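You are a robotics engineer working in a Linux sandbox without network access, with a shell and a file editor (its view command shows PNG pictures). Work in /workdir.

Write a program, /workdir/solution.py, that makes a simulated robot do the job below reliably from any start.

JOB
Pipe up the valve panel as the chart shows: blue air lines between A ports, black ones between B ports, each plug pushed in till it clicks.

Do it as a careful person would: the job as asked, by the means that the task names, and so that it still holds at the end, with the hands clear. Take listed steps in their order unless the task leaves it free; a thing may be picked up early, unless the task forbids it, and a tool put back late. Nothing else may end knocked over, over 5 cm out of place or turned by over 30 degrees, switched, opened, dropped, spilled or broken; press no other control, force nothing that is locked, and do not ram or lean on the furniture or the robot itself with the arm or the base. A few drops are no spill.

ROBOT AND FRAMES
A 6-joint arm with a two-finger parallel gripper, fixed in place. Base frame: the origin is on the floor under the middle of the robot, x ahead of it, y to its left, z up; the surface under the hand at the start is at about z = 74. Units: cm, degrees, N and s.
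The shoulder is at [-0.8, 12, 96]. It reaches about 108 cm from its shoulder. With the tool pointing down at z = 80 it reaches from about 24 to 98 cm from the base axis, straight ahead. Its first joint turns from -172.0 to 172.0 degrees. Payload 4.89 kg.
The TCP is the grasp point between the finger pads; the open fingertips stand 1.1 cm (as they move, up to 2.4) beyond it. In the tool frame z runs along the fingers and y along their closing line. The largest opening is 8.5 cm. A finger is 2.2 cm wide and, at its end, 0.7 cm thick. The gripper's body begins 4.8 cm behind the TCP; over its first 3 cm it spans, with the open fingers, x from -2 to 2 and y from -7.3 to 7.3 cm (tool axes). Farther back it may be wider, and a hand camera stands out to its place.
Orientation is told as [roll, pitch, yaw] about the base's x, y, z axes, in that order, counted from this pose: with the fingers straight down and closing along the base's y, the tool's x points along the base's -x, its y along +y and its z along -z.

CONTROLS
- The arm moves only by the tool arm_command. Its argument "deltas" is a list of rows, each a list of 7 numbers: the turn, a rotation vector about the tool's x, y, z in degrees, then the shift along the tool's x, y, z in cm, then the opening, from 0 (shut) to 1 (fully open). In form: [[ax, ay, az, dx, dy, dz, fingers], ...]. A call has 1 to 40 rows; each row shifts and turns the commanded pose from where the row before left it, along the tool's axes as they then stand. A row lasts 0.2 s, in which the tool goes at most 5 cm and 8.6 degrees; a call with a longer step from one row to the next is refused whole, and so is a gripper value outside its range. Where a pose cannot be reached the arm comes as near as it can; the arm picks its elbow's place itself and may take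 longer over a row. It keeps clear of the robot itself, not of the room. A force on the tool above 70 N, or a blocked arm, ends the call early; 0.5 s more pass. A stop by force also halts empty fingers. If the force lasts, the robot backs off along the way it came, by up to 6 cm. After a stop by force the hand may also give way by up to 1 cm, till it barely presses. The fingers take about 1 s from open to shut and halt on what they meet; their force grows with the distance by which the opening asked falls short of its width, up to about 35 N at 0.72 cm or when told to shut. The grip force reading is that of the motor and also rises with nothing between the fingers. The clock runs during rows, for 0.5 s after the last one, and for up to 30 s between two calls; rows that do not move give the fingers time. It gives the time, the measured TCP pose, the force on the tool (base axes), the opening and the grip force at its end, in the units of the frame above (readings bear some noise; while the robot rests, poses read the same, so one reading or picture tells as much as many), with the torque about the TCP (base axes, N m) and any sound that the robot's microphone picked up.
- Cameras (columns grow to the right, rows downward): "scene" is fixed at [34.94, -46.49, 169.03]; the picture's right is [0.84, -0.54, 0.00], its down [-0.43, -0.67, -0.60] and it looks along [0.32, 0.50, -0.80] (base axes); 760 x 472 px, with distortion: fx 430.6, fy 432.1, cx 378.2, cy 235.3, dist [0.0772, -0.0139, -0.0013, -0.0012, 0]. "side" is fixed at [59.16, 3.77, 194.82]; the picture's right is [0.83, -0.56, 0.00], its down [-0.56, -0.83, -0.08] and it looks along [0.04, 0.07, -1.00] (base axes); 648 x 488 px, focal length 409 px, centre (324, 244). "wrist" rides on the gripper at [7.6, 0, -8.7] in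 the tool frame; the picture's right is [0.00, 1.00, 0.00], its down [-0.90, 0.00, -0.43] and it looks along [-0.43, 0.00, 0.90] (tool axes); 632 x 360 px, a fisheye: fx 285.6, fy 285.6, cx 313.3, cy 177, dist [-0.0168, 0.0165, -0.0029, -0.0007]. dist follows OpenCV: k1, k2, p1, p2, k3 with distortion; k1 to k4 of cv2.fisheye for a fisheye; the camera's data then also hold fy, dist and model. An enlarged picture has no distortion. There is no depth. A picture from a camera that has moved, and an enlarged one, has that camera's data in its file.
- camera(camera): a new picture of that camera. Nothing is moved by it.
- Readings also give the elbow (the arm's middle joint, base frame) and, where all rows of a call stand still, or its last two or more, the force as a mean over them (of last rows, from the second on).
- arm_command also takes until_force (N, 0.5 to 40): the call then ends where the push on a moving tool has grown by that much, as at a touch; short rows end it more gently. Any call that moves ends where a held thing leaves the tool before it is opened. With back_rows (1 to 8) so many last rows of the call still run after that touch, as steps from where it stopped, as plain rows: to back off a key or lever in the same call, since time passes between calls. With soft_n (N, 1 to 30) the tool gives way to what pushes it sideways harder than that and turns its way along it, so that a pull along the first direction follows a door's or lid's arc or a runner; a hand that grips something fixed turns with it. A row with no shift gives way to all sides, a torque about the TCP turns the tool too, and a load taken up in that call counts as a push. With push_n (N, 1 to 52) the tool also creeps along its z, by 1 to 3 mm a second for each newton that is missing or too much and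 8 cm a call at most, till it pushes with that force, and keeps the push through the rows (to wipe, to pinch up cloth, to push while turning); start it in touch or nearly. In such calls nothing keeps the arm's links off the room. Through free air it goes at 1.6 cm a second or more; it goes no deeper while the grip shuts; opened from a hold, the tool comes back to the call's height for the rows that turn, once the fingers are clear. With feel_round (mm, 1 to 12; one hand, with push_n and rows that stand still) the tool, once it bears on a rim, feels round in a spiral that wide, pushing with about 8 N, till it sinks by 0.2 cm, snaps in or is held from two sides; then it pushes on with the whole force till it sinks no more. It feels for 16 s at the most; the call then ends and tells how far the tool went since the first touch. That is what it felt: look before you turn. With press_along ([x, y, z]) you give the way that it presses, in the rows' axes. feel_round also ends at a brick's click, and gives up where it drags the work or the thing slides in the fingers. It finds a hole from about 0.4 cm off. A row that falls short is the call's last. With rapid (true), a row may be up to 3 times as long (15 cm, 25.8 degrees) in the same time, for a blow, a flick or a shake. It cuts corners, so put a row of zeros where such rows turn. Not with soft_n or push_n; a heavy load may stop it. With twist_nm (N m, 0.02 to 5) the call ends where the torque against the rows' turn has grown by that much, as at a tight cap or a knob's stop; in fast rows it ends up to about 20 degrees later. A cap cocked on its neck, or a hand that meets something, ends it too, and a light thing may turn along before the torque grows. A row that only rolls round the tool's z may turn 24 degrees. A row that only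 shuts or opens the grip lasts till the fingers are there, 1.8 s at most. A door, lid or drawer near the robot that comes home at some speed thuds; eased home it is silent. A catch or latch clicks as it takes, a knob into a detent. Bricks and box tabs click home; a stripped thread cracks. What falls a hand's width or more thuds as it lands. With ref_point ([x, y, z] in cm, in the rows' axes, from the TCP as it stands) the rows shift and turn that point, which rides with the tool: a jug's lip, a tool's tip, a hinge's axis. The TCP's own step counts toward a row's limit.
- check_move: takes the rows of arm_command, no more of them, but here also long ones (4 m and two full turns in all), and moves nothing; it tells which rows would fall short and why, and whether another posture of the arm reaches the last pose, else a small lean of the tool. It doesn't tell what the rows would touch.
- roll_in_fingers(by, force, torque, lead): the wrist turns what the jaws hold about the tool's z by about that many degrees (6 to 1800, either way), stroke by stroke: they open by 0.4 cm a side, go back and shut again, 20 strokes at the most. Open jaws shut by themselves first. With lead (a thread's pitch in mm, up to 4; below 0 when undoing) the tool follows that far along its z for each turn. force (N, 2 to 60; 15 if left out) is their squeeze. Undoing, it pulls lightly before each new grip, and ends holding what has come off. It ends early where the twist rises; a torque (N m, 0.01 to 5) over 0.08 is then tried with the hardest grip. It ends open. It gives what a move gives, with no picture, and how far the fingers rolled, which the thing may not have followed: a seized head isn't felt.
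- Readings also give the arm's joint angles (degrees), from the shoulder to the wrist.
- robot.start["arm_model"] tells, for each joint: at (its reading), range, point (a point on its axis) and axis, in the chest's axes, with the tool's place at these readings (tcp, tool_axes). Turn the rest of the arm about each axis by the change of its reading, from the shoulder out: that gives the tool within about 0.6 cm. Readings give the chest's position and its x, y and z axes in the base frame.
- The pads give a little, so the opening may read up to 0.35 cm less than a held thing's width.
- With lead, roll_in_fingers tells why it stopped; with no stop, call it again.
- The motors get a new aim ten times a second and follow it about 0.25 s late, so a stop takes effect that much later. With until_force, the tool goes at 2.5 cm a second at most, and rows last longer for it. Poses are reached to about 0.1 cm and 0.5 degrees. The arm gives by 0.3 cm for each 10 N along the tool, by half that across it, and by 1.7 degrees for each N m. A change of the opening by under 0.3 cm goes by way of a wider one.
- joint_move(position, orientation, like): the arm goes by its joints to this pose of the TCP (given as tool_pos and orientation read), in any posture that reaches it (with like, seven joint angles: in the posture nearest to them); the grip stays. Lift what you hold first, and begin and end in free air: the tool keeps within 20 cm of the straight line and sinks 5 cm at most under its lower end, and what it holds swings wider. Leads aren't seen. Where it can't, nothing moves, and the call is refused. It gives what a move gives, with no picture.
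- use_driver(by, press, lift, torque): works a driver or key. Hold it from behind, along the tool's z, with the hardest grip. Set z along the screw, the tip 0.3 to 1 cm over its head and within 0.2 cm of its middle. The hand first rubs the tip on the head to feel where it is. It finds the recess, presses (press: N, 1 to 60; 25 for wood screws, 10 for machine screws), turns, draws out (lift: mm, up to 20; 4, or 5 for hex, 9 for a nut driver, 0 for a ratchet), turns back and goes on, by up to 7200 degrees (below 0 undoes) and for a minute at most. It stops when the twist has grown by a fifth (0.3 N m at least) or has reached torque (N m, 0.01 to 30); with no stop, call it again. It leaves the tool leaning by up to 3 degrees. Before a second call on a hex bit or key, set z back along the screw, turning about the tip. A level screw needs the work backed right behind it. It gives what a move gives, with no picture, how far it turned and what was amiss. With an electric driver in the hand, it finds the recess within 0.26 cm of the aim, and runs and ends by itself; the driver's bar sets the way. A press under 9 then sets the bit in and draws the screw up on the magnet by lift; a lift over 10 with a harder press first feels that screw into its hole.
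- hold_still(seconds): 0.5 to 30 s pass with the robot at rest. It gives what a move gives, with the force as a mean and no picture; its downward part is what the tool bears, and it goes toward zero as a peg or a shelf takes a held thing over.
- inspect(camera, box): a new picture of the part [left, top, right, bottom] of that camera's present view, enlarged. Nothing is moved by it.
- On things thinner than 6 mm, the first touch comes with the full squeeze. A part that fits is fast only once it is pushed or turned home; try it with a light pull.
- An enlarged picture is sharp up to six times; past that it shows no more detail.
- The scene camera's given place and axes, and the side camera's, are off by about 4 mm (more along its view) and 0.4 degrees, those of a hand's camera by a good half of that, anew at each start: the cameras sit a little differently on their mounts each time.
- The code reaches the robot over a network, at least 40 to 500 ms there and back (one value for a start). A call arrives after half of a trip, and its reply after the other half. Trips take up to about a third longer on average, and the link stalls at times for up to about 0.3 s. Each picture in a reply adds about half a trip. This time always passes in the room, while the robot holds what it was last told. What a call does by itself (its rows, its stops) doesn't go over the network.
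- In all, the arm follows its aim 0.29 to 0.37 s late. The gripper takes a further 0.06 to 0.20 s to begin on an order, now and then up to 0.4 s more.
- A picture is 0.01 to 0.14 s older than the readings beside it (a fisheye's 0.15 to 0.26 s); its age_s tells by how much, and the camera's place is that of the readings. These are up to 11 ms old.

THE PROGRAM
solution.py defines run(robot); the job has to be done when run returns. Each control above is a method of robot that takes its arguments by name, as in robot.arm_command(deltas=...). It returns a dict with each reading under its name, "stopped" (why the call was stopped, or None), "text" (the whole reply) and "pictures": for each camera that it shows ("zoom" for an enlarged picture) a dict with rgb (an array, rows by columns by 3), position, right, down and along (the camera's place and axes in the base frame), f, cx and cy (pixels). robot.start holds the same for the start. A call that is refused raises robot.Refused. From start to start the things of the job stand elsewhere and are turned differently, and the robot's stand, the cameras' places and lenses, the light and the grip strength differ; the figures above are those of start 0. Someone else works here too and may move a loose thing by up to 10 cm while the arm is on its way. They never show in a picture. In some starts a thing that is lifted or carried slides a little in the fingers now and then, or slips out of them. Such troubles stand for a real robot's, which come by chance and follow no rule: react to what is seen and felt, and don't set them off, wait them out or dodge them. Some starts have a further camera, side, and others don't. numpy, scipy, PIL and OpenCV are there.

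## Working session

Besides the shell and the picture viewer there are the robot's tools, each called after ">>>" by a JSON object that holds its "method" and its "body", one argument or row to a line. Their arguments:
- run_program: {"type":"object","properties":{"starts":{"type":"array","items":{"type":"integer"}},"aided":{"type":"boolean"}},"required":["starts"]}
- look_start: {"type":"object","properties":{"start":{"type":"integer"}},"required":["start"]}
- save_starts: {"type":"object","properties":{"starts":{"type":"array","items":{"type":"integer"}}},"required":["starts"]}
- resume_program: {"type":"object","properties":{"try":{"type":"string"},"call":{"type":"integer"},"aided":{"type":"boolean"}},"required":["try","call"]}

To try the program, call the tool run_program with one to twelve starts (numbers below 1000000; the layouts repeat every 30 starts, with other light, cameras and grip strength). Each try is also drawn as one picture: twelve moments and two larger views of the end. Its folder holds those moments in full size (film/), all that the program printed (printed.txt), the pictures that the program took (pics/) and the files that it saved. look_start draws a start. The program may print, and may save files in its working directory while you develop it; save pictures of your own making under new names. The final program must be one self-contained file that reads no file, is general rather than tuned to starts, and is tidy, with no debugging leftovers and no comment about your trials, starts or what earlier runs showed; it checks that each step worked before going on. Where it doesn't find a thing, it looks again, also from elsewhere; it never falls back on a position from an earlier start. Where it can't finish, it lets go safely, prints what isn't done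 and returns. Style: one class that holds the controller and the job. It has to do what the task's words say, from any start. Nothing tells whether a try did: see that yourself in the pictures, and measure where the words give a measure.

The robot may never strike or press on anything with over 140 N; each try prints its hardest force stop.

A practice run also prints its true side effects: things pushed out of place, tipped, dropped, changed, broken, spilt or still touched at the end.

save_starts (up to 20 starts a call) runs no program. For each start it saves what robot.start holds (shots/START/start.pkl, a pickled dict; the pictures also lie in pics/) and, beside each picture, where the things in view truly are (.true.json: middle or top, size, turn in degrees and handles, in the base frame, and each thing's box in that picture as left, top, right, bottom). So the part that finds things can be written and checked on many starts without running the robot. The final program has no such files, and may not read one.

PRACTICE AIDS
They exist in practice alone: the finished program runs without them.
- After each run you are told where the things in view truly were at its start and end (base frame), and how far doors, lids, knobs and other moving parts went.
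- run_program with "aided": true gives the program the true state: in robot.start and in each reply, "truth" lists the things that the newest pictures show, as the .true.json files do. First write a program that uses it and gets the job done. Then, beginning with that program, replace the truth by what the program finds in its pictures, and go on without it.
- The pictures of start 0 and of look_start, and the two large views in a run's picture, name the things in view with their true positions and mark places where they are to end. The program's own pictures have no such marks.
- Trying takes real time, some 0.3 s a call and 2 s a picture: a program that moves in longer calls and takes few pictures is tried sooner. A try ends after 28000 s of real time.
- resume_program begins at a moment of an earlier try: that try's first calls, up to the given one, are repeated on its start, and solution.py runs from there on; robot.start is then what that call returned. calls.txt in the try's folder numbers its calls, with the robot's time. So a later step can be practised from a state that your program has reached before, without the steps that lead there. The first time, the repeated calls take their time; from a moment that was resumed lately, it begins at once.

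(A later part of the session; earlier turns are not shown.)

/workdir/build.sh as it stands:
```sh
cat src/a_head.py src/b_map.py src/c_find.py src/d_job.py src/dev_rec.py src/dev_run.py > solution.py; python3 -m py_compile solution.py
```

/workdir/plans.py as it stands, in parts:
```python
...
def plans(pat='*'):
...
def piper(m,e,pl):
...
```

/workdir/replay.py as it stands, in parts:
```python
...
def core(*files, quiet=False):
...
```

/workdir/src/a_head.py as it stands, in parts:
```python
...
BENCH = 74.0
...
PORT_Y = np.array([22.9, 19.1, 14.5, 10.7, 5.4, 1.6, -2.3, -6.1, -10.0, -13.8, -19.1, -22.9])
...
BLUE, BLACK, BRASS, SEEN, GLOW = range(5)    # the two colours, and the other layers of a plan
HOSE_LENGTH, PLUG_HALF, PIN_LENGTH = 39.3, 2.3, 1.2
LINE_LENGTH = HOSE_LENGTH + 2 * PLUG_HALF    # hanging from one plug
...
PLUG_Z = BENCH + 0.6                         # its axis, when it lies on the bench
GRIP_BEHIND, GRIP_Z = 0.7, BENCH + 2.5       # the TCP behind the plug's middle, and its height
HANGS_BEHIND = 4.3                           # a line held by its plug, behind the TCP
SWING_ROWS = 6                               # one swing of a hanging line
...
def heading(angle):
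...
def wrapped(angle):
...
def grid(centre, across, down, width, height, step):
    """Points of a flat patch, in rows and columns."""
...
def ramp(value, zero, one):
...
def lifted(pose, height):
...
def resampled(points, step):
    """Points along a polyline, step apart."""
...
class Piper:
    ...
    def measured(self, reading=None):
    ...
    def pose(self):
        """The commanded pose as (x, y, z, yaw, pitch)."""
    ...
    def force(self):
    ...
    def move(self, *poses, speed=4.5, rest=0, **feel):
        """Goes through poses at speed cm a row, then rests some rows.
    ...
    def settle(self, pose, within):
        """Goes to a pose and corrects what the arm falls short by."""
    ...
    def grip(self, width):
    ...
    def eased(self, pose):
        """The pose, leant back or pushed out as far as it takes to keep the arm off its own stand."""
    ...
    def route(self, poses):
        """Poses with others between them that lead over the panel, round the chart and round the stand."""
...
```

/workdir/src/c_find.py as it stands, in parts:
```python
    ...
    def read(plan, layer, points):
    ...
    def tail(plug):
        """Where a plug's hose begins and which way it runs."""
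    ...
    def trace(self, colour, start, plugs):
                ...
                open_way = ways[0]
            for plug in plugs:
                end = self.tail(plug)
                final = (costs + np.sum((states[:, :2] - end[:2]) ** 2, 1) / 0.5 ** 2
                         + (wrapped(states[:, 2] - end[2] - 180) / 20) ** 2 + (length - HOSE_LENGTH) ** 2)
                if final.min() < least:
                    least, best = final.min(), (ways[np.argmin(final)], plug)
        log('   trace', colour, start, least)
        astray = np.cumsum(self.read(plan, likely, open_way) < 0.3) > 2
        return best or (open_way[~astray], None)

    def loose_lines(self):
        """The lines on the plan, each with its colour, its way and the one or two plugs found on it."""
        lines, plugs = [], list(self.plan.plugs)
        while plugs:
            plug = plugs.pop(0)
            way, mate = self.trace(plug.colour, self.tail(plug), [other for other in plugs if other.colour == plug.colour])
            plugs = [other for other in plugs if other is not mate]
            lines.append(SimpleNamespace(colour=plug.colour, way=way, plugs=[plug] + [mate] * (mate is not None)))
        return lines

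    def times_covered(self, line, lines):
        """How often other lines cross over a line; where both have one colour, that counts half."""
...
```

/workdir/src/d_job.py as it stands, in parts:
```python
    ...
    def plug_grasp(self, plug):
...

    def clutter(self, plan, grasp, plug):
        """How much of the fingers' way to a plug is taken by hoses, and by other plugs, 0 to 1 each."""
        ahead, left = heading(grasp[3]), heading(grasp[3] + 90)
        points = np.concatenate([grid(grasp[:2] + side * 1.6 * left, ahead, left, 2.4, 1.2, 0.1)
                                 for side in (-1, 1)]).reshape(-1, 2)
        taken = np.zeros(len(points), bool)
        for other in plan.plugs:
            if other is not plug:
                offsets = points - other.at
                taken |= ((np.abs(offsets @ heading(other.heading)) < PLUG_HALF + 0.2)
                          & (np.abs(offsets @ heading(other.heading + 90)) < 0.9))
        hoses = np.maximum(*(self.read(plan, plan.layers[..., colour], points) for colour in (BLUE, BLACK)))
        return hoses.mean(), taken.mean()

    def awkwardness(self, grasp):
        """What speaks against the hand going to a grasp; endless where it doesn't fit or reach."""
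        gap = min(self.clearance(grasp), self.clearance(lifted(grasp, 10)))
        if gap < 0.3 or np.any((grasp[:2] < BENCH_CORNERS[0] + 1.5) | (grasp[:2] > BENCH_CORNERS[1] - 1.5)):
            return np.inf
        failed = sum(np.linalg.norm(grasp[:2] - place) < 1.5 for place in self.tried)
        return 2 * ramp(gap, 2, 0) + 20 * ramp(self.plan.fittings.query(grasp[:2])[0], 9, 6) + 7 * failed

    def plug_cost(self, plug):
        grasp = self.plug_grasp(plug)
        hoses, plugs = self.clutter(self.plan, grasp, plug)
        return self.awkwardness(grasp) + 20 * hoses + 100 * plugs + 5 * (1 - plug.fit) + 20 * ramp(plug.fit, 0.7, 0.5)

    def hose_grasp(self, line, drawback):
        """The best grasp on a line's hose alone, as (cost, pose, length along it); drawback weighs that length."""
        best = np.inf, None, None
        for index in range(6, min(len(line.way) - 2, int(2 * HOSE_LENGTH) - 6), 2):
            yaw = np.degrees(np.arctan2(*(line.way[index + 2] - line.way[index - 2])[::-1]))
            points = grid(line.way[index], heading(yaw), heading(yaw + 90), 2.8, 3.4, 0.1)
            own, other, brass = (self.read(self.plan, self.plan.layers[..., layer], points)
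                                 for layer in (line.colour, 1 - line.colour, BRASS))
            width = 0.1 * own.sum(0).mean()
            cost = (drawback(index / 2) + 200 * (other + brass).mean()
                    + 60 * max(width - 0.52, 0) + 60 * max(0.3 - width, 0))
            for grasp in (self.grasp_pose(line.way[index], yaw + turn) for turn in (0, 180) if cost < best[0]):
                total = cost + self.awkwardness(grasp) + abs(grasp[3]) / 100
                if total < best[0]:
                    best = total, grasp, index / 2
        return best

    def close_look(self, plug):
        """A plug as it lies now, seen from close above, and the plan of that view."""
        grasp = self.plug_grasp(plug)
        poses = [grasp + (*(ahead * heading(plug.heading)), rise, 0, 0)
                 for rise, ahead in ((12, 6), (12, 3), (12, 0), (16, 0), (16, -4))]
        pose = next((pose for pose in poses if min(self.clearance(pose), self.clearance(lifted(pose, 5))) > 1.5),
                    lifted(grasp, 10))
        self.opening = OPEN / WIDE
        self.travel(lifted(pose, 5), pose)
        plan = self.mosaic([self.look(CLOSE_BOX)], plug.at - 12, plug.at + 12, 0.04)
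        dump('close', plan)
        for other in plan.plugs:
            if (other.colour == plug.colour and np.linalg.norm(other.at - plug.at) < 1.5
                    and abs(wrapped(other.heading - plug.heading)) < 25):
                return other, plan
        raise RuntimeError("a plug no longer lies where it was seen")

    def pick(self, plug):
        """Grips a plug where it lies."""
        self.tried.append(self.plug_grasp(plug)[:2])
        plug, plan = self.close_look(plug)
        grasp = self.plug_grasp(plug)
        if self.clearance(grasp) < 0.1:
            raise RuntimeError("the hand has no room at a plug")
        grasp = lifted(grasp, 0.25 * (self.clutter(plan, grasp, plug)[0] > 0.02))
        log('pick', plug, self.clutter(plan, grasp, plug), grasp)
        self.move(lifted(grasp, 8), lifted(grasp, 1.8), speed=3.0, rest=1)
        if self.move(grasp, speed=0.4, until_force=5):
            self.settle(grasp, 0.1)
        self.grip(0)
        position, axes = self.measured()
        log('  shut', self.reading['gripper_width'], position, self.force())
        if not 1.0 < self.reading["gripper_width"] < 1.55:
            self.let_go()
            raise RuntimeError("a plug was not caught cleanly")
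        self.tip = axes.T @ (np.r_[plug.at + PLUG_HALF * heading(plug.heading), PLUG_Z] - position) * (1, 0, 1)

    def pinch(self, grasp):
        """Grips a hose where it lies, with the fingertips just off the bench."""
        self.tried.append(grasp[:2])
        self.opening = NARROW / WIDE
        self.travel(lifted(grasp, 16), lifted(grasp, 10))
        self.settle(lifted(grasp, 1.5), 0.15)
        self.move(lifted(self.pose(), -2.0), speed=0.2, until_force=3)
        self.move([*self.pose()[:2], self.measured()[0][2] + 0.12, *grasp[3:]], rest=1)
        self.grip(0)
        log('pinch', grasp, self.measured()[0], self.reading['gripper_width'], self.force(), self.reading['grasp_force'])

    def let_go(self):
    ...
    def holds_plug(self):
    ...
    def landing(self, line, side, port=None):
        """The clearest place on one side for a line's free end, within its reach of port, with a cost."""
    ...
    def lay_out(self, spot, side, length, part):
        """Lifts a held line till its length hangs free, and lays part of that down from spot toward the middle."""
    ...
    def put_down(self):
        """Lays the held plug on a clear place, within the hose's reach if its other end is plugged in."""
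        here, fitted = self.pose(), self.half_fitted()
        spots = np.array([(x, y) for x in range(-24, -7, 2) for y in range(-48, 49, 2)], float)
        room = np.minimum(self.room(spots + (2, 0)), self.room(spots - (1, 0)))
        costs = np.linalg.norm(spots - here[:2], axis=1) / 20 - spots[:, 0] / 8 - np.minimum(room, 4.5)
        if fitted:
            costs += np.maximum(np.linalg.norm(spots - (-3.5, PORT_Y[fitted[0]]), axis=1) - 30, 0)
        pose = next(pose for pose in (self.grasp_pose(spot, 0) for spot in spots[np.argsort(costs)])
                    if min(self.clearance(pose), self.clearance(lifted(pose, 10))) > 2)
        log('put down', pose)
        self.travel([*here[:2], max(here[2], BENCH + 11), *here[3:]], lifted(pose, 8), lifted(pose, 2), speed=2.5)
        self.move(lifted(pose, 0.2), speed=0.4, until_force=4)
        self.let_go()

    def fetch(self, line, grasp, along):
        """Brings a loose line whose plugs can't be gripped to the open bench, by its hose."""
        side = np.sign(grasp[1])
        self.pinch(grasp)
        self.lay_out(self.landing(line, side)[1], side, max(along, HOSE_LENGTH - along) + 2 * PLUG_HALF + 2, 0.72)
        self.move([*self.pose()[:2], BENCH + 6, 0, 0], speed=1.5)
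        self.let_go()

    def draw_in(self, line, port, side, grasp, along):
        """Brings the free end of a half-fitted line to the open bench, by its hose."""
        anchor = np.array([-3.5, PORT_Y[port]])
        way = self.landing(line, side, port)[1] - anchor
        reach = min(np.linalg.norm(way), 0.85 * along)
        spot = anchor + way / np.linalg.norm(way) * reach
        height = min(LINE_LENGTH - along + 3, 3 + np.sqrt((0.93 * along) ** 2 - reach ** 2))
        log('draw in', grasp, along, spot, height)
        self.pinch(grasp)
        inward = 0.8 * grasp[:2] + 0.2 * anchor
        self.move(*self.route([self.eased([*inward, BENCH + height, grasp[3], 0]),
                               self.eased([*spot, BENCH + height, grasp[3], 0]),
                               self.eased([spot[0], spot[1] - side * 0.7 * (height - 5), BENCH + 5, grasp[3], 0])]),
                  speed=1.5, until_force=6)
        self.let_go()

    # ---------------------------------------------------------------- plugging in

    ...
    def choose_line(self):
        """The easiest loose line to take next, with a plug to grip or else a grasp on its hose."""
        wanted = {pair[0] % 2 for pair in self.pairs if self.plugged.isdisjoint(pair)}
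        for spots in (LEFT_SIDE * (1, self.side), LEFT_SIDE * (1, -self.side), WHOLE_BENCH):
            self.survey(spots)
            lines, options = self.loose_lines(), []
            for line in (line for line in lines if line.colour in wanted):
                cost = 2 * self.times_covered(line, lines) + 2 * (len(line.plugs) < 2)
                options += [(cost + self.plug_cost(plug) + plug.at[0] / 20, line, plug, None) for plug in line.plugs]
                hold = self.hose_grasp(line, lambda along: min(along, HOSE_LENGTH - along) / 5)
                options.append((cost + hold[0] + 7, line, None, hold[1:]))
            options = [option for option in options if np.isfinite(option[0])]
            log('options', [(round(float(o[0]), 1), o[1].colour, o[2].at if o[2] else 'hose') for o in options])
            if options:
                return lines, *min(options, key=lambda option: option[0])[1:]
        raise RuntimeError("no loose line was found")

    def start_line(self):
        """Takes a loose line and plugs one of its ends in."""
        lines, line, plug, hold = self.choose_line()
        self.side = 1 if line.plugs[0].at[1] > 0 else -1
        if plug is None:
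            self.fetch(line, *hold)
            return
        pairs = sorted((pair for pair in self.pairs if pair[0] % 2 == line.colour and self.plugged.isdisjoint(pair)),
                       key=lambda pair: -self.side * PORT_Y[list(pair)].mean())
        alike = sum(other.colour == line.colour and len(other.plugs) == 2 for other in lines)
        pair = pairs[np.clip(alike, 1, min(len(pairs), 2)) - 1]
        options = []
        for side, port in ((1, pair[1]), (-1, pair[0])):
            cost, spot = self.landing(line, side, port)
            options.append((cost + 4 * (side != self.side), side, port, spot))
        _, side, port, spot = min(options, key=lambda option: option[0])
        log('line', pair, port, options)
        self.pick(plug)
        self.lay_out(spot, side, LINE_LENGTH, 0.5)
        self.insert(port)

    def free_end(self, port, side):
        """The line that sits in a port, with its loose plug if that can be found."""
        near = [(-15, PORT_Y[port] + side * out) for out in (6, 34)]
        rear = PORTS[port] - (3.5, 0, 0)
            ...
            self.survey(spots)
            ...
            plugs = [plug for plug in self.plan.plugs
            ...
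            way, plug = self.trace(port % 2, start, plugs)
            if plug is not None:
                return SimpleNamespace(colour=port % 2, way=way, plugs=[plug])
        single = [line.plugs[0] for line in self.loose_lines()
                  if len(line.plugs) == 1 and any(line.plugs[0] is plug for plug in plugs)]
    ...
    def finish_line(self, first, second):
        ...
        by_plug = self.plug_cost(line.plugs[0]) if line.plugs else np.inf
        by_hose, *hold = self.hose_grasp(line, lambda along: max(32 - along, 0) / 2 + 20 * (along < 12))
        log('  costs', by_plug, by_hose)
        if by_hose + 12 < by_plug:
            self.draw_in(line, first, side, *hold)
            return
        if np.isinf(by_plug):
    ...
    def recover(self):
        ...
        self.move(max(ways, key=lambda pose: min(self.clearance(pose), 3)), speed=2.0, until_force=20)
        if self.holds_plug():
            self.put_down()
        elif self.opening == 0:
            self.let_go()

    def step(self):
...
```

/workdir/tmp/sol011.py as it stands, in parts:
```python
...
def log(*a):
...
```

```bash
cd /workdir && cp -r src old/src_016 && python3 - <<'EOF'
import re
def sub(fn, a, b):
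    s=open(fn).read(); assert s.count(a)==1, (fn, a, s.count(a)); open(fn,'w').write(s.replace(a,b))
A,C,D='src/a_head.py','src/c_find.py','src/d_job.py'
sub(A,"GRIP_BEHIND, GRIP_Z = 0.7, BENCH + 2.5       #","GRIP_BEHIND, GRIP_Z = 0.7, BENCH + 2.57      #")
sub(A,"HANGS_BEHIND = 4.3 ","HANGS_BEHIND = 5.3 ")
s=open(D).read()
i=s.index("    def clutter("); j=s.index("    def awkwardness(")
s=s[:i]+'''    def clutter(self, plug):
        """How many square cm of other hoses and plugs lie where the fingers go, or across the plug's neck."""
        offsets = grid((-2.5, 0), (1, 0), (0, 1), 7.0, 4.4, 0.1)
        along, across = offsets[..., 0], np.abs(offsets[..., 1])
        points = plug.at + offsets @ np.array([heading(plug.heading), heading(plug.heading + 90)])
        own, other, brass = (self.read(self.plan, self.plan.layers[..., layer], points) > 0.8
                             for layer in (plug.colour, 1 - plug.colour, BRASS))
        hose = cKDTree(resampled([self.tail(plug)[:2], *plug.hose[:14]], 0.1))
        itself = (hose.query(points)[0] < 0.5) | ((across < 0.85) & (along > -2.5))
        taken = ndimage.binary_opening(other | ((own | brass) & ~itself), np.ones((2, 2)))
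        return 0.01 * np.sum(taken & ((along > -2.0) | (across < 0.9)))

'''+s[j:]
open(D,'w').write(s)
sub(D,'''        grasp = self.plug_grasp(plug)
        hoses, plugs = self.clutter(self.plan, grasp, plug)
        return self.awkwardness(grasp) + 20 * hoses + 100 * plugs + 5 * (1 - plug.fit) + 20 * ramp(plug.fit, 0.7, 0.5)
''','''        clutter = self.clutter(plug)
        log('   clutter', plug.at, clutter)
        return (self.awkwardness(self.plug_grasp(plug)) + 6 * clutter + 10 * ramp(clutter, 0.3, 0.6)
                + 5 * (1 - plug.fit) + 20 * ramp(plug.fit, 0.7, 0.5))
''')
sub(D,'''        """The best grasp on a line's hose alone, as (cost, pose, length along it); drawback weighs that length."""
        best = np.inf, None, None
''','''        """The best hold on a line's hose alone, with its cost; drawback weighs how far along the hose it is."""
        best = SimpleNamespace(cost=np.inf)
''')
sub(D,'''for turn in (0, 180) if cost < best[0]):
                total = cost + self.awkwardness(grasp) + abs(grasp[3]) / 100
                if total < best[0]:
                    best = total, grasp, index / 2
''','''for turn in (0, 180) if cost < best.cost):
                total = cost + self.awkwardness(grasp) + abs(grasp[3]) / 100
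                if total < best.cost:
                    best = SimpleNamespace(cost=total, grasp=grasp, along=index / 2, heading=yaw)
''')
sub(D,'''"""A plug as it lies now, seen from close above, and the plan of that view."""''','''"""A plug as it lies now, seen from close above."""''')
sub(D,"                return other, plan\n","                return other\n")
sub(D,'''        plug, plan = self.close_look(plug)
''','''        plug = self.close_look(plug)
''')
sub(D,'''        grasp = lifted(grasp, 0.25 * (self.clutter(plan, grasp, plug)[0] > 0.02))
        log('pick', plug, self.clutter(plan, grasp, plug), grasp)
        self.move(lifted(grasp, 8), lifted(grasp, 1.8), speed=3.0, rest=1)
        if self.move(grasp, speed=0.4, until_force=5):
            self.settle(grasp, 0.1)
        self.grip(0)
''','''        log('pick', plug, grasp)
        self.move(lifted(grasp, 8), lifted(grasp, 4.5), speed=3.0, rest=1)
        if self.move(grasp, speed=0.4, until_force=5):
            self.settle(grasp, 0.1)
        elif self.measured()[0][2] > GRIP_Z + 0.2:
            raise RuntimeError("something lay in the fingers' way to a plug")
        self.grip(0)
''')
sub(D,'''        self.settle(lifted(grasp, 1.5), 0.15)
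        self.move(lifted(self.pose(), -2.0), speed=0.2, until_force=3)
        self.move([*self.pose()[:2], self.measured()[0][2] + 0.12, *grasp[3:]], rest=1)
        self.grip(0)
        log('pinch', grasp, self.measured()[0], self.reading['gripper_width'], self.force(), self.reading['grasp_force'])
''','''        self.settle(lifted(grasp, 4.5), 0.15)
        if self.move(lifted(self.pose(), -3.5), speed=0.4, until_force=5):
            self.move(lifted(self.pose(), -1.6), speed=0.2, until_force=3)
        if self.measured()[0][2] > GRIP_Z + 0.2:
            raise RuntimeError("something lay in the fingers' way to a hose")
        self.move([*self.pose()[:2], self.measured()[0][2] + 0.12, *grasp[3:]], rest=1)
        self.grip(0)
        log('pinch', grasp, self.measured()[0], self.reading['gripper_width'], self.force(), self.reading['grasp_force'])
        if not 0.1 < self.reading["gripper_width"] < 0.7:
            self.let_go()
            raise RuntimeError("a hose was not caught cleanly")
''')
sub(D,'''    def fetch(self, line, grasp, along):
        """Brings a loose line whose plugs can't be gripped to the open bench, by its hose."""
        side = np.sign(grasp[1])
        self.pinch(grasp)
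        self.lay_out(self.landing(line, side)[1], side, max(along, HOSE_LENGTH - along) + 2 * PLUG_HALF + 2, 0.72)
''','''    def fetch(self, line, hold):
        """Brings a loose line whose plugs can't be gripped to the open bench, by its hose."""
        side = np.sign(hold.grasp[1])
        length = max(hold.along, HOSE_LENGTH - hold.along) + 2 * PLUG_HALF + 2
        self.pinch(hold.grasp)
        self.lay_out(self.landing(line, side)[1], side, length, 0.72)
''')
s=open(D).read()
i=s.index("    def draw_in("); j=s.index("    # ---------------------------------------------------------------- plugging in")
s=s[:i]+'''    def draw_in(self, line, port, side, hold):
        """Brings the free end of a half-fitted line to the open bench by its hose, and points it sideways."""
        anchor = np.array([-3.5, PORT_Y[port]])
        way = self.landing(line, side, port)[1] - anchor
        reach = min(np.linalg.norm(way), 0.85 * hold.along)
        x, y = anchor + way / np.linalg.norm(way) * reach
        height = min(LINE_LENGTH - hold.along + 3, 3 + np.sqrt((0.93 * hold.along) ** 2 - reach ** 2))
        yaw = np.clip(hold.grasp[3] + wrapped(80 * side - hold.heading), -125, 125)
        log('draw in', hold, x, y, height, yaw)
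        self.pinch(hold.grasp)
        inward = 0.8 * hold.grasp[:2] + 0.2 * anchor
        poses = ([*inward, BENCH + height, hold.grasp[3], 0], [x, y, BENCH + height, yaw, 0],
                 [x, y - side * 0.7 * (height - 5), BENCH + 5, yaw, 0])
        self.move(*self.route([self.eased(pose) for pose in poses]), speed=1.5, until_force=6)
        self.let_go()

'''+s[j:]
open(D,'w').write(s)
sub(D,"cost = 2 * self.times_covered(line, lines)","cost = 4 * self.times_covered(line, lines)")
sub(D,"options.append((cost + hold[0] + 7, line, None, hold[1:]))","options.append((cost + hold.cost + 7, line, None, hold))")
sub(D,"self.fetch(line, *hold)","self.fetch(line, hold)")
sub(D,'''        by_hose, *hold = self.hose_grasp(line, lambda along: max(32 - along, 0) / 2 + 20 * (along < 12))
        log('  costs', by_plug, by_hose)
        if by_hose + 12 < by_plug:
            self.draw_in(line, first, side, *hold)
''','''        hold = self.hose_grasp(line, lambda along: max(32 - along, 0) / 2 + 20 * (along < 12))
        log('  costs', by_plug, hold.cost)
        if hold.cost + 9 < by_plug:
            self.draw_in(line, first, side, hold)
''')
sub(D,'''            if plug is not None:
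                return SimpleNamespace(colour=port % 2, way=way, plugs=[plug])
''','''            if plug is not None:
                return SimpleNamespace(colour=port % 2, way=way, plugs=[plug])
''')
sub(D,'''        if self.holds_plug():
            self.put_down()
        elif self.opening == 0:
            self.let_go()
''','''        if self.opening == 0 and self.reading["gripper_width"] > 0.1:
            self.put_down()
        elif self.opening == 0:
            self.let_go()
''')
sub(D,'"""Lays the held plug on a clear place, within the hose\'s reach if its other end is plugged in."""','"""Lays what is held on a clear place, within the hose\'s reach if its other end is plugged in."""')
sub(C,'''        astray = np.cumsum(self.read(plan, likely, open_way) < 0.3) > 2
        return best or (open_way[~astray], None)
''','''        if best is None:
            return open_way[np.cumsum(self.read(plan, likely, open_way) < 0.3) <= 2], None
        way, plug = best
        plug.hose = way[::-1]
        return way, plug
''')
sub(C,'''            plugs = [other for other in plugs if other is not mate]
''','''            plug.hose = way
            plugs = [other for other in plugs if other is not mate]
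''')
EOF
sh build.sh; grep -n "hose\b" src/c_find.py; cat collect.py
```

```text
20:        hose = mean(own, np.linspace(-3.3, -2.5, 3), (-0.1, 0.1))
21:        return 0.55 * body - 0.25 * flanks - 0.15 * ends + 0.35 * pin - 0.6 * beyond + 0.1 * hose
47:        """Where a plug's hose begins and which way it runs."""
51:        """Follows a hose from start (x, y, heading): its way, and the one of plugs that it ends in, or None."""
84:        plug.hose = way[::-1]
93:            plug.hose = way
from replay import *
import glob,os
def go(d):
    src=open(f'runs/{d}/solution.py').read(); src=src[:src.index('class Recorder')]
    m=types.ModuleType('c'); exec(compile(src,d,'exec'),m.__dict__); m.log=lambda *a:None; m.dump=lambda *a:None; m.dev_scene=lambda p:p.robot.camera(camera='scene')
    f=Fake(d); p=m.Piper(f); out=[]
    def keep(kind,lines):
        pl=p.plan
        out.append(dict(run=d,i=f.i-1,kind=kind,lines=lines,plugs=pl.plugs,low=pl.low,step=pl.step,png=cv2.imencode('.png',np.hstack([np.clip(pl.layers[...,k]*(255 if k<4 else 100),0,255).astype(np.uint8) for k in range(5)]))[1],plugged=set(p.plugged),origin=p.origin,turn=p.turn,fixtures=p.fixtures,start={k:v for k,v in f.start.items() if k!='pictures'}))
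    ll,fe=p.loose_lines,p.free_end
    def l2(): r=ll(); keep('loose',r); return r
    def f2(*a): r=fe(*a); keep(('mate',a),[r]); return r
    p.loose_lines=l2; p.free_end=f2
    try: p.work()
    except Exception as e: print(d,repr(e))
    pickle.dump(out,open(f'tmp/plans_{d}.pkl','wb')); print(d,len(out),f.i,len(f.log),flush=True)
for d in sys.argv[1:]:
    if os.path.exists(f'runs/{d}/log.pkl') and not os.path.exists(f'tmp/plans_{d}.pkl'): go(d)
```

```bash
cd /workdir && cat > t21.py <<'EOF'
from plans import *
m=core('src/a_head.py','src/b_map.py','src/c_find.py','src/d_job.py',quiet=True)
import sys
for e,pl in plans(sys.argv[1]):
    if e['kind']!='loose': continue
    p=piper(m,e,pl); p.pairs=[(0,4),(1,5),(6,10),(7,11),(2,8),(3,9)]
    p.survey=lambda s:None
    out=[]
    m.log=lambda *a: out.append(a) if a[0]=='options' else None
    try: lines,line,plug,hold=p.choose_line()
    except RuntimeError: print('none'); continue
    print(e['run'],e['i'],'hose' if plug is None else 'plug',sorted(o[0] for o in out[-1][1])[:5])
EOF
ls tmp/plans_*; time python3 t21.py '016_start4[2-6]'
```

```text
tmp/plans_013_start11.pkl
tmp/plans_014_start37.pkl
tmp/plans_014_start41.pkl
tmp/plans_014_start51.pkl
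tmp/plans_014_start56.pkl
tmp/plans_015_start30.pkl
tmp/plans_015_start32.pkl
tmp/plans_015_start33.pkl
tmp/plans_015_start35.pkl
tmp/plans_015_start36.pkl
tmp/plans_015_start38.pkl
tmp/plans_015_start39.pkl
tmp/plans_015_start40.pkl
tmp/plans_016_start42.pkl
tmp/plans_016_start43.pkl
tmp/plans_016_start44.pkl
tmp/plans_016_start45.pkl
tmp/plans_016_start46.pkl
tmp/plans_016_start47.pkl
tmp/plans_016_start48.pkl
tmp/plans_016_start49.pkl
tmp/plans_016_start50.pkl
tmp/plans_016_start53.pkl
tmp/plans_016_start54.pkl
016_start42 23 plug [0.6, 0.9, 1.2, 1.9, 6.1]
016_start42 73 plug [1.2, 1.8, 2.1, 7.9, 7.9]
016_start42 122 plug [2.2, 8.0]
none
016_start42 178 plug [1.6, 4.8, 8.2, 8.2, 8.6]
016_start42 202 plug [-0.7, 0.2, 0.6, 0.8, 4.9]
016_start42 253 plug [0.2, 0.6, 4.9, 8.1, 8.2]
016_start42 308 plug [5.2, 8.2, 17.9]
016_start42 328 plug [3.4, 3.8, 12.3, 12.5]
016_start43 23 plug [0.6, 1.0, 1.2, 1.8, 2.8]
016_start43 73 plug [1.0, 1.7, 2.8, 8.0, 8.0]
016_start43 124 plug [1.7, 2.8, 8.0]
none
016_start43 183 plug [0.4, 0.7, 1.1, 1.5, 7.6]
016_start43 235 plug [1.0, 1.4, 7.6, 9.7]
016_start43 288 hose [9.8]
016_start43 309 plug [-0.5, 8.5, 11.1]
016_start44 23 plug [0.3, 4.1, 4.3, 4.4, 4.4]
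016_start44 71 plug [4.2, 4.3, 4.4, 4.4, 11.9]
016_start44 122 plug [0.5, 0.6, 8.2]
none
016_start44 180 plug [0.8, 1.3, 3.4, 8.2, 10.3]
016_start44 230 plug [3.4, 6.1, 8.0, 10.3]
016_start44 280 plug [5.8, 8.1]
016_start45 23 plug [0.8, 1.0, 8.0, 8.4, 10.2]
016_start45 72 plug [1.0, 7.9, 10.2]
016_start45 122 hose [9.9]
016_start45 143 plug [-0.6, 9.0, 13.5]
none
016_start45 202 plug [0.9, 1.4, 1.8, 4.5, 7.9]
016_start45 358 plug [0.2, 0.5, 1.6, 1.8, 7.6]
016_start45 399 plug [0.2, 0.5, 1.7, 7.8, 8.3]
016_start45 451 plug [1.7, 8.2]
016_start46 25 plug [0.8, 1.1, 2.3, 8.2, 8.2]
016_start46 75 plug [1.0, 3.9, 8.0, 8.0, 8.4]
016_start46 127 plug [0.8, 2.3, 8.1]
none
016_start46 185 plug [0.6, 1.0, 7.8, 12.1, 12.3]
016_start46 233 plug [11.9, 12.1, 12.3, 20.3, 24.1]
016_start46 280 plug [0.3, 7.7]
real	1m6.057s
user	1m4.926s
sys	0m1.163s
```

>>> {"method": "run_program", "body": {
  "starts": [85,75,57,58,59,31,34,52,72,84]
}}

```text
start 85: the program ran to its end; ended at 1525 s after 548 calls; force stops 0; side effects: none; picture: runs/017_start85/film.png
truly, at the start (base frame, cm): blue air line middle [55.5, 62.0, 74.2]; blue air plug middle [70.4, 60.7, 74.6], turned -100.0 degrees; blue air plug middle [63.4, 58.4, 74.6], turned -100.0 degrees; black air line middle [72.3, 41.2, 74.7]; black air plug middle [85.5, 44.2, 74.6], turned -63.0 degrees; black air plug middle [81.2, 38.1, 74.6], turned -63.0 degrees; blue air line middle [60.9, 48.7, 74.2]; blue air plug middle [75.1, 43.9, 74.6], turned -114.0 degrees; blue air plug middle [67.7, 43.4, 74.6], turned -114.0 degrees; black air line middle [72.9, -17.1, 74.7]; black air plug middle [87.7, -15.7, 74.6], turned -92.0 degrees; black air plug middle [81.1, -18.9, 74.6], turned -93.0 degrees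; blue air line middle [62.9, -25.9, 74.2]; blue air plug middle [77.9, -25.5, 74.6], turned -94.0 degrees; blue air plug middle [71.1, -28.5, 74.6], turned -94.0 degrees; black air line middle [51.4, -31.7, 74.2]
truly, at the end (base frame, cm): blue air line middle [51.6, 11.3, 75.4]; blue air plug middle [61.5, 24.5, 77.6], turned -90.0 degrees; blue air plug middle [61.5, 0.0, 77.6], turned -90.0 degrees; black air line middle [50.8, 21.0, 75.6]; black air plug middle [61.5, 29.1, 77.6], turned -90.0 degrees; black air plug middle [61.5, 11.6, 77.6], turned 90.0 degrees; blue air line middle [50.7, 22.3, 75.8]; blue air plug middle [61.5, 32.9, 77.6], turned -90.0 degrees; blue air plug middle [61.5, 15.4, 77.6], turned -90.0 degrees; black air line middle [52.3, 7.9, 77.4]; black air plug middle [61.5, 20.7, 77.6], turned 94.0 degrees; black air plug middle [61.5, -3.8, 77.6], turned -90.0 degrees; blue air line middle [50.8, -0.3, 76.4]; blue air plug middle [61.5, -9.1, 77.6], turned 90.0 degrees; blue air plug middle [61.5, 7.7, 77.6], turned -90.0 degrees; black air line middle [50.6, -6.1, 75.5]
Setback: a line was caught, or slipped, as it was lifted.
Setback: a line was caught, or slipped, as it was lifted.
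Setback: a line was caught, or slipped, as it was lifted.
Setback: a line was caught, or slipped, as it was lifted.
Setback: a line was caught, or slipped, as it was lifted.
Setback: a line was caught, or slipped, as it was lifted.
All six air lines are plugged in as the chart shows.

start 75: the program ran to its end; ended at 932 s after 343 calls; force stops 0; side effects: none; picture: runs/017_start75/film.png
truly, at the start (base frame, cm): blue air line middle [65.9, 51.6, 74.2]; blue air plug middle [80.8, 53.5, 74.6], turned -89.0 degrees; blue air plug middle [74.3, 49.7, 74.6], turned -88.0 degrees; black air line middle [57.2, 46.2, 74.6]; black air plug middle [71.1, 42.5, 74.6], turned 79.0 degrees; black air plug middle [64.8, 42.3, 74.6], turned 58.0 degrees; blue air line middle [68.7, 34.1, 74.2]; blue air plug middle [82.7, 37.6, 74.6], turned -69.0 degrees; blue air plug middle [77.8, 32.0, 74.6], turned -69.0 degrees; black air line middle [51.3, -21.5, 74.2]; black air plug middle [65.5, -26.2, 74.6], turned -114.0 degrees; black air plug middle [58.2, -26.8, 74.6], turned -114.0 degrees; blue air line middle [51.7, -32.4, 74.2]; blue air plug middle [66.7, -31.4, 74.6], turned -91.0 degrees; blue air plug middle [60.1, -34.7, 74.6], turned -91.0 degrees; black air line middle [67.1, -32.0, 74.3]
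truly, at the end (base frame, cm): blue air line middle [46.5, 6.3, 75.5]; blue air plug middle [56.5, 19.5, 77.6], turned -90.0 degrees; blue air plug middle [56.5, -5.0, 77.6], turned -90.0 degrees; black air line middle [45.8, 17.0, 75.8]; black air plug middle [56.5, 6.6, 77.6], turned 90.0 degrees; black air plug middle [56.5, 24.1, 77.6], turned 90.0 degrees; blue air line middle [49.0, 20.8, 76.6]; blue air plug middle [56.5, 27.9, 77.6], turned 91.0 degrees; blue air plug middle [56.5, 10.4, 77.6], turned 90.0 degrees; black air line middle [45.7, -8.8, 76.4]; black air plug middle [56.5, -17.9, 77.6], turned 90.0 degrees; black air plug middle [56.5, -1.1, 77.6], turned -90.0 degrees; blue air line middle [45.5, -5.0, 76.3]; blue air plug middle [56.5, -14.1, 77.6], turned 90.0 degrees; blue air plug middle [56.4, 2.7, 77.6], turned -90.0 degrees; black air line middle [46.8, 2.6, 76.4]
All six air lines are plugged in as the chart shows.

start 57: the program ran to its end; ended at 863 s after 340 calls; force stops 0; side effects: none; picture: runs/017_start57/film.png
truly, at the start (base frame, cm): blue air line middle [14.6, 54.7, 74.5]; blue air plug middle [17.3, 69.7, 74.6], turned -15.0 degrees; blue air plug middle [19.1, 61.8, 74.7], turned -20.0 degrees; black air line middle [18.7, 55.3, 74.3]; black air plug middle [30.9, 63.5, 74.6], turned -65.0 degrees; black air plug middle [27.3, 57.9, 74.6], turned -61.0 degrees; blue air line middle [36.9, 58.2, 74.2]; blue air plug middle [41.9, 71.6, 74.6], turned -14.0 degrees; blue air plug middle [43.8, 64.5, 74.6], turned -14.0 degrees; black air line middle [78.3, 13.7, 74.2]; black air plug middle [88.7, 25.3, 74.6], turned -45.0 degrees; black air plug middle [85.7, 16.6, 74.6], turned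 -48.0 degrees; blue air line middle [70.4, 2.5, 74.3]; blue air plug middle [79.8, 14.3, 74.6], turned -46.0 degrees; blue air plug middle [78.3, 6.5, 74.6], turned -45.0 degrees; black air line middle [83.4, -8.3, 74.2]
truly, at the end (base frame, cm): blue air line middle [31.8, 33.3, 75.7]; blue air plug middle [46.7, 33.1, 77.6], turned -45.0 degrees; blue air plug middle [34.4, 45.5, 77.6], turned 135.0 degrees; black air line middle [37.0, 27.7, 75.7]; black air plug middle [37.1, 42.8, 77.6], turned -45.0 degrees; black air plug middle [49.4, 30.5, 77.6], turned -45.0 degrees; blue air line middle [41.7, 24.9, 75.4]; blue air plug middle [57.6, 22.3, 77.6], turned -45.0 degrees; blue air plug middle [40.3, 39.6, 77.6], turned 135.0 degrees; black air line middle [52.7, 12.0, 76.5]; black air plug middle [66.7, 13.1, 77.6], turned 135.0 degrees; black air plug middle [54.9, 25.0, 77.6], turned -45.0 degrees; blue air line middle [50.0, 14.7, 76.4]; blue air plug middle [64.1, 15.8, 77.6], turned 135.0 degrees; blue air plug middle [52.2, 27.7, 77.6], turned -45.0 degrees; black air line middle [44.7, 21.6, 76.1]
All six air lines are plugged in as the chart shows.

start 58: the program ran to its end; ended at 787 s after 333 calls; force stops 0; side effects: none; picture: runs/017_start58/film.png
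truly, at the start (base frame, cm): blue air line middle [71.2, 48.1, 74.2]; blue air plug middle [84.8, 41.7, 74.6], turned -121.0 degrees; blue air plug middle [77.4, 42.0, 74.6], turned -121.0 degrees; black air line middle [60.1, 37.6, 74.2]; black air plug middle [74.8, 34.9, 74.6], turned -106.0 degrees; black air plug middle [67.6, 33.3, 74.6], turned -106.0 degrees; blue air line middle [50.1, 31.1, 74.2]; blue air plug middle [64.9, 28.6, 74.6], turned -105.0 degrees; blue air plug middle [57.7, 26.9, 74.6], turned -105.0 degrees; black air line middle [47.4, -32.2, 74.2]; black air plug middle [62.0, -35.5, 74.6], turned -108.0 degrees; black air plug middle [54.7, -36.8, 74.6], turned -108.0 degrees; blue air line middle [69.7, -38.4, 74.2]; blue air plug middle [84.4, -35.6, 74.6], turned -88.0 degrees; blue air plug middle [78.1, -39.3, 74.6], turned -88.0 degrees; black air line middle [56.3, -49.5, 74.2]
truly, at the end (base frame, cm): blue air line middle [45.6, 7.6, 75.6]; blue air plug middle [56.5, 17.9, 77.6], turned -90.0 degrees; blue air plug middle [56.5, 0.4, 77.6], turned -90.0 degrees; black air line middle [45.7, 3.7, 75.5]; black air plug middle [56.5, 14.1, 77.6], turned -90.0 degrees; black air plug middle [56.5, -3.4, 77.6], turned -90.0 degrees; blue air line middle [47.1, -1.7, 75.4]; blue air plug middle [56.5, -15.0, 77.6], turned -90.0 degrees; blue air plug middle [56.5, 9.5, 77.6], turned 90.0 degrees; black air line middle [46.1, -18.3, 76.6]; black air plug middle [56.5, -27.9, 77.6], turned 90.0 degrees; black air plug middle [56.5, -11.1, 77.6], turned -90.0 degrees; blue air line middle [45.6, -15.6, 76.4]; blue air plug middle [56.5, -24.1, 77.6], turned 90.0 degrees; blue air plug middle [56.5, -7.3, 77.6], turned -90.0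 degrees; black air line middle [47.0, -6.2, 76.3]
All six air lines are plugged in as the chart shows.

start 59: the program ran to its end; ended at 994 s after 416 calls; force stops 0; side effects: none; picture: runs/017_start59/film.png
truly, at the start (base frame, cm): blue air line middle [60.7, 45.3, 74.2]; blue air plug middle [74.5, 51.2, 74.6], turned -72.0 degrees; blue air plug middle [69.4, 45.9, 74.6], turned -72.0 degrees; black air line middle [69.8, 39.8, 74.2]; black air plug middle [84.8, 40.5, 74.6], turned -93.0 degrees; black air plug middle [78.1, 37.3, 74.6], turned -93.0 degrees; blue air line middle [79.1, 30.5, 74.2]; blue air plug middle [93.6, 34.5, 74.6], turned -80.0 degrees; blue air plug middle [87.8, 29.9, 74.6], turned -80.0 degrees; black air line middle [77.4, -28.4, 74.2]; black air plug middle [92.4, -29.3, 74.6], turned -108.0 degrees; black air plug middle [85.1, -30.7, 74.6], turned -108.0 degrees; blue air line middle [61.4, -38.0, 74.2]; blue air plug middle [76.4, -37.0, 74.6], turned -92.0 degrees; blue air plug middle [69.8, -40.3, 74.6], turned -92.0 degrees; black air line middle [64.6, -41.3, 74.4]
truly, at the end (base frame, cm): blue air line middle [56.6, 1.5, 75.4]; blue air plug middle [66.5, 14.5, 77.6], turned -90.0 degrees; blue air plug middle [66.5, -10.0, 77.6], turned -90.0 degrees; black air line middle [55.6, 9.2, 75.5]; black air plug middle [66.5, 19.1, 77.6], turned -90.0 degrees; black air plug middle [66.5, 1.6, 77.6], turned -90.0 degrees; blue air line middle [56.4, 16.1, 76.3]; blue air plug middle [66.5, 22.9, 77.6], turned -76.0 degrees; blue air plug middle [66.5, 5.4, 77.6], turned 90.0 degrees; black air line middle [56.1, -13.0, 76.6]; black air plug middle [66.5, -22.9, 77.6], turned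 90.0 degrees; black air plug middle [66.5, -6.1, 77.6], turned -90.0 degrees; blue air line middle [55.7, -9.9, 76.4]; blue air plug middle [66.5, -19.1, 77.6], turned 90.0 degrees; blue air plug middle [66.5, -2.3, 77.6], turned -90.0 degrees; black air line middle [56.9, -1.1, 76.7]
All six air lines are plugged in as the chart shows.

start 31: the program ran to its end; ended at 841 s after 350 calls; force stops 0; side effects: none; picture: runs/017_start31/film.png
truly, at the start (base frame, cm): blue air line middle [64.8, 47.2, 74.2]; blue air plug middle [79.5, 50.1, 74.6], turned -83.0 degrees; blue air plug middle [73.4, 45.9, 74.6], turned -83.0 degrees; black air line middle [51.0, 43.4, 74.2]; black air plug middle [65.8, 41.3, 74.6], turned -102.0 degrees; black air plug middle [58.6, 39.5, 74.6], turned -104.0 degrees; blue air line middle [61.3, 29.6, 74.2]; blue air plug middle [75.2, 35.3, 74.6], turned -73.0 degrees; blue air plug middle [70.0, 30.1, 74.6], turned -73.0 degrees; black air line middle [76.0, -18.5, 77.9]; black air plug middle [87.8, -20.4, 74.6], turned -88.0 degrees; black air plug middle [81.4, -24.2, 74.6], turned -88.0 degrees; blue air line middle [61.2, -35.8, 74.2]; blue air plug middle [76.2, -37.0, 74.6], turned -100.0 degrees; blue air plug middle [69.2, -39.3, 74.6], turned -100.0 degrees; black air line middle [66.0, -41.2, 74.2]
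truly, at the end (base frame, cm): blue air line middle [51.6, 1.3, 75.5]; blue air plug middle [61.5, 14.5, 77.6], turned -90.0 degrees; blue air plug middle [61.5, -10.0, 77.6], turned -90.0 degrees; black air line middle [50.7, 8.8, 75.4]; black air plug middle [61.5, 19.1, 77.6], turned -90.0 degrees; black air plug middle [61.5, 1.6, 77.6], turned -90.0 degrees; blue air line middle [50.8, 15.8, 75.9]; blue air plug middle [61.4, 5.4, 77.6], turned -90.0 degrees; blue air plug middle [61.5, 22.9, 77.5], turned 90.0 degrees; black air line middle [51.6, -0.4, 77.1]; black air plug middle [61.5, -13.8, 77.6], turned 90.0 degrees; black air plug middle [61.5, 10.7, 77.6], turned -90.0 degrees; blue air line middle [50.7, -10.1, 76.2]; blue air plug middle [61.5, -19.1, 77.6], turned 90.0 degrees; blue air plug middle [61.5, -2.3, 77.6], turned -90.0 degrees; black air line middle [51.5, -13.1, 76.6]
All six air lines are plugged in as the chart shows.

start 34: the program ran to its end; ended at 956 s after 333 calls; force stops 0; side effects: none; picture: runs/017_start34/film.png
truly, at the start (base frame, cm): blue air line middle [60.0, 42.6, 74.5]; blue air plug middle [71.8, 51.3, 74.6], turned -63.0 degrees; blue air plug middle [68.8, 45.0, 74.7], turned -64.0 degrees; black air line middle [64.8, 41.8, 74.3]; black air plug middle [79.6, 40.1, 74.6], turned -106.0 degrees; black air plug middle [72.7, 38.5, 74.6], turned -98.0 degrees; blue air line middle [50.9, 37.0, 74.2]; blue air plug middle [65.0, 32.0, 74.6], turned -115.0 degrees; blue air plug middle [57.7, 31.6, 74.6], turned -115.0 degrees; black air line middle [50.5, -29.0, 74.2]; black air plug middle [65.5, -29.0, 74.6], turned -95.0 degrees; black air plug middle [58.7, -31.8, 74.6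], turned -95.0 degrees; blue air line middle [58.4, -35.3, 74.3]; blue air plug middle [73.4, -37.0, 74.6], turned -101.0 degrees; blue air plug middle [66.0, -39.2, 74.6], turned -104.0 degrees; black air line middle [54.6, -39.6, 74.3]
truly, at the end (base frame, cm): blue air line middle [45.9, 16.0, 75.7]; blue air plug middle [56.5, 5.4, 77.6], turned -90.0 degrees; blue air plug middle [56.4, 22.9, 77.6], turned 90.0 degrees; black air line middle [45.6, 8.8, 75.6]; black air plug middle [56.5, 19.1, 77.6], turned -90.0 degrees; black air plug middle [56.5, 1.6, 77.6], turned -90.0 degrees; blue air line middle [46.7, 1.4, 75.3]; blue air plug middle [56.5, 14.5, 77.6], turned -90.0 degrees; blue air plug middle [56.5, -10.0, 77.6], turned -90.0 degrees; black air line middle [46.0, -13.5, 76.6]; black air plug middle [56.5, -22.9, 77.6], turned 92.0 degrees; black air plug middle [56.5, -6.1, 77.6], turned -90.0 degrees; blue air line middle [45.5, -12.0, 75.4]; blue air plug middle [56.5, -2.3, 77.6], turned -90.0 degrees; blue air plug middle [56.5, -19.1, 77.6], turned -90.0 degrees; black air line middle [46.8, -1.8, 76.3]
All six air lines are plugged in as the chart shows.

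start 52: the program ran to its end; ended at 973 s after 353 calls; force stops 0; side effects: none; picture: runs/017_start52/film.png
truly, at the start (base frame, cm): blue air line middle [55.9, 45.0, 74.3]; blue air plug middle [67.5, 53.4, 74.6], turned -62.0 degrees; blue air plug middle [63.9, 49.3, 74.6], turned -52.0 degrees; black air line middle [53.5, 45.4, 74.5]; black air plug middle [68.1, 40.3, 74.6], turned -104.0 degrees; black air plug middle [59.0, 39.8, 74.7], turned -116.0 degrees; blue air line middle [48.1, 37.6, 74.4]; blue air plug middle [59.7, 28.8, 74.6], turned -138.0 degrees; blue air plug middle [54.8, 32.4, 74.6], turned -114.0 degrees; black air line middle [63.5, -32.0, 74.5]; black air plug middle [77.5, -27.6, 74.6], turned -81.0 degrees; black air plug middle [71.5, -29.6, 74.6], turned -68.0 degrees; blue air line middle [62.8, -34.5, 74.2]; blue air plug middle [77.7, -36.2, 74.6], turned -100.0 degrees; blue air plug middle [70.5, -38.3, 74.6], turned -102.0 degrees; black air line middle [47.6, -52.3, 74.2]
truly, at the end (base frame, cm): blue air line middle [47.0, 3.0, 75.5]; blue air plug middle [56.5, -10.0, 77.6], turned -90.0 degrees; blue air plug middle [56.5, 14.5, 77.6], turned 90.0 degrees; black air line middle [46.1, 12.2, 75.5]; black air plug middle [56.5, 1.6, 77.6], turned -90.0 degrees; black air plug middle [56.5, 19.1, 77.6], turned 90.0 degrees; blue air line middle [45.8, 13.7, 76.8]; blue air plug middle [56.5, 22.9, 77.6], turned -90.0 degrees; blue air plug middle [56.5, 5.4, 77.6], turned 90.0 degrees; black air line middle [46.8, -17.0, 76.3]; black air plug middle [56.5, -6.1, 77.6], turned 90.0 degrees; black air plug middle [56.5, -22.9, 77.6], turned -89.0 degrees; blue air line middle [45.6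, -9.7, 76.5]; blue air plug middle [56.5, -19.1, 77.6], turned 90.0 degrees; blue air plug middle [56.5, -2.3, 77.6], turned -90.0 degrees; black air line middle [46.5, -1.9, 75.9]
All six air lines are plugged in as the chart shows.

start 72: the program ran to its end; ended at 796 s after 328 calls; force stops 0; side effects: none; picture: runs/017_start72/film.png
truly, at the start (base frame, cm): blue air line middle [74.1, 53.8, 74.2]; blue air plug middle [89.0, 51.4, 74.6], turned -103.0 degrees; blue air plug middle [81.6, 49.6, 74.6], turned -110.0 degrees; black air line middle [64.3, 51.8, 74.3]; black air plug middle [76.2, 44.6, 74.6], turned -132.0 degrees; black air plug middle [71.4, 45.2, 74.6], turned -126.0 degrees; blue air line middle [61.3, 40.9, 74.2]; blue air plug middle [75.9, 37.7, 74.6], turned -108.0 degrees; blue air plug middle [68.7, 36.3, 74.6], turned -108.0 degrees; black air line middle [66.8, -22.6, 74.7]; black air plug middle [81.7, -23.0, 74.6], turned -100.0 degrees; black air plug middle [74.7, -25.3, 74.6], turned -101.0 degrees; blue air line middle [58.9, -26.5, 74.2]; blue air plug middle [73.6, -29.4, 74.6], turned -107.0 degrees; blue air plug middle [66.4, -30.9, 74.6], turned -107.0 degrees; black air line middle [75.4, -38.8, 74.2]
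truly, at the end (base frame, cm): blue air line middle [50.6, 17.6, 75.6]; blue air plug middle [61.5, 27.9, 77.6], turned -90.0 degrees; blue air plug middle [61.5, 10.4, 77.6], turned -90.0 degrees; black air line middle [50.7, 13.8, 75.5]; black air plug middle [61.5, 24.1, 77.6], turned -90.0 degrees; black air plug middle [61.5, 6.6, 77.6], turned -90.0 degrees; blue air line middle [52.1, 8.2, 75.5]; blue air plug middle [61.5, -5.0, 77.6], turned -90.0 degrees; blue air plug middle [61.5, 19.5, 77.6], turned 90.0 degrees; black air line middle [51.5, 2.6, 75.8]; black air plug middle [61.5, 15.7, 77.6], turned -90.0 degrees; black air plug middle [61.5, -8.8, 77.6], turned -90.0 degrees; blue air line middle [50.7, -4.9, 76.4]; blue air plug middle [61.5, -14.1, 77.6], turned 90.0 degrees; blue air plug middle [61.5, 2.7, 77.6], turned -90.0 degrees; black air line middle [50.8, -8.7, 76.5]
All six air lines are plugged in as the chart shows.

start 84: the program ran to its end; ended at 958 s after 359 calls; force stops 0; side effects: none; picture: runs/017_start84/film.png
truly, at the start (base frame, cm): blue air line middle [52.1, 54.0, 74.2]; blue air plug middle [66.4, 58.7, 74.6], turned -77.0 degrees; blue air plug middle [60.8, 53.8, 74.6], turned -77.0 degrees; black air line middle [64.9, 58.9, 74.3]; black air plug middle [78.7, 54.9, 74.6], turned -103.0 degrees; black air plug middle [71.6, 52.9, 74.6], turned -103.0 degrees; blue air line middle [66.6, 49.8, 74.2]; blue air plug middle [81.3, 46.5, 74.6], turned -118.0 degrees; blue air plug middle [73.9, 46.4, 74.6], turned -118.0 degrees; black air line middle [72.2, -13.7, 74.2]; black air plug middle [87.1, -12.6, 74.6], turned -94.0 degrees; black air plug middle [80.4, -15.5, 74.6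], turned -94.0 degrees; blue air line middle [58.7, -24.4, 74.2]; blue air plug middle [73.5, -22.0, 74.6], turned -86.0 degrees; blue air plug middle [67.2, -26.0, 74.6], turned -86.0 degrees; black air line middle [66.9, -35.5, 74.2]
truly, at the end (base frame, cm): blue air line middle [52.1, 18.3, 75.5]; blue air plug middle [61.5, 5.0, 77.6], turned -90.0 degrees; blue air plug middle [61.5, 29.5, 77.6], turned 90.0 degrees; black air line middle [50.5, 24.8, 75.5]; black air plug middle [61.5, 34.1, 77.6], turned -90.0 degrees; black air plug middle [61.5, 16.6, 77.6], turned -90.0 degrees; blue air line middle [51.1, 31.1, 75.8]; blue air plug middle [61.5, 20.4, 77.6], turned -90.0 degrees; blue air plug middle [61.5, 37.9, 77.6], turned 90.0 degrees; black air line middle [53.3, -0.3, 76.2]; black air plug middle [61.5, 8.9, 77.6], turned 92.0 degrees; black air plug middle [61.5, -7.9, 77.6], turned 90.0 degrees; blue air line middle [51.5, 6.0, 76.5]; blue air plug middle [61.5, -4.1, 77.6], turned 90.0 degrees; blue air plug middle [61.5, 12.7, 77.6], turned -90.0 degrees; black air line middle [51.6, 12.6, 75.6]
All six air lines are plugged in as the chart shows.
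```

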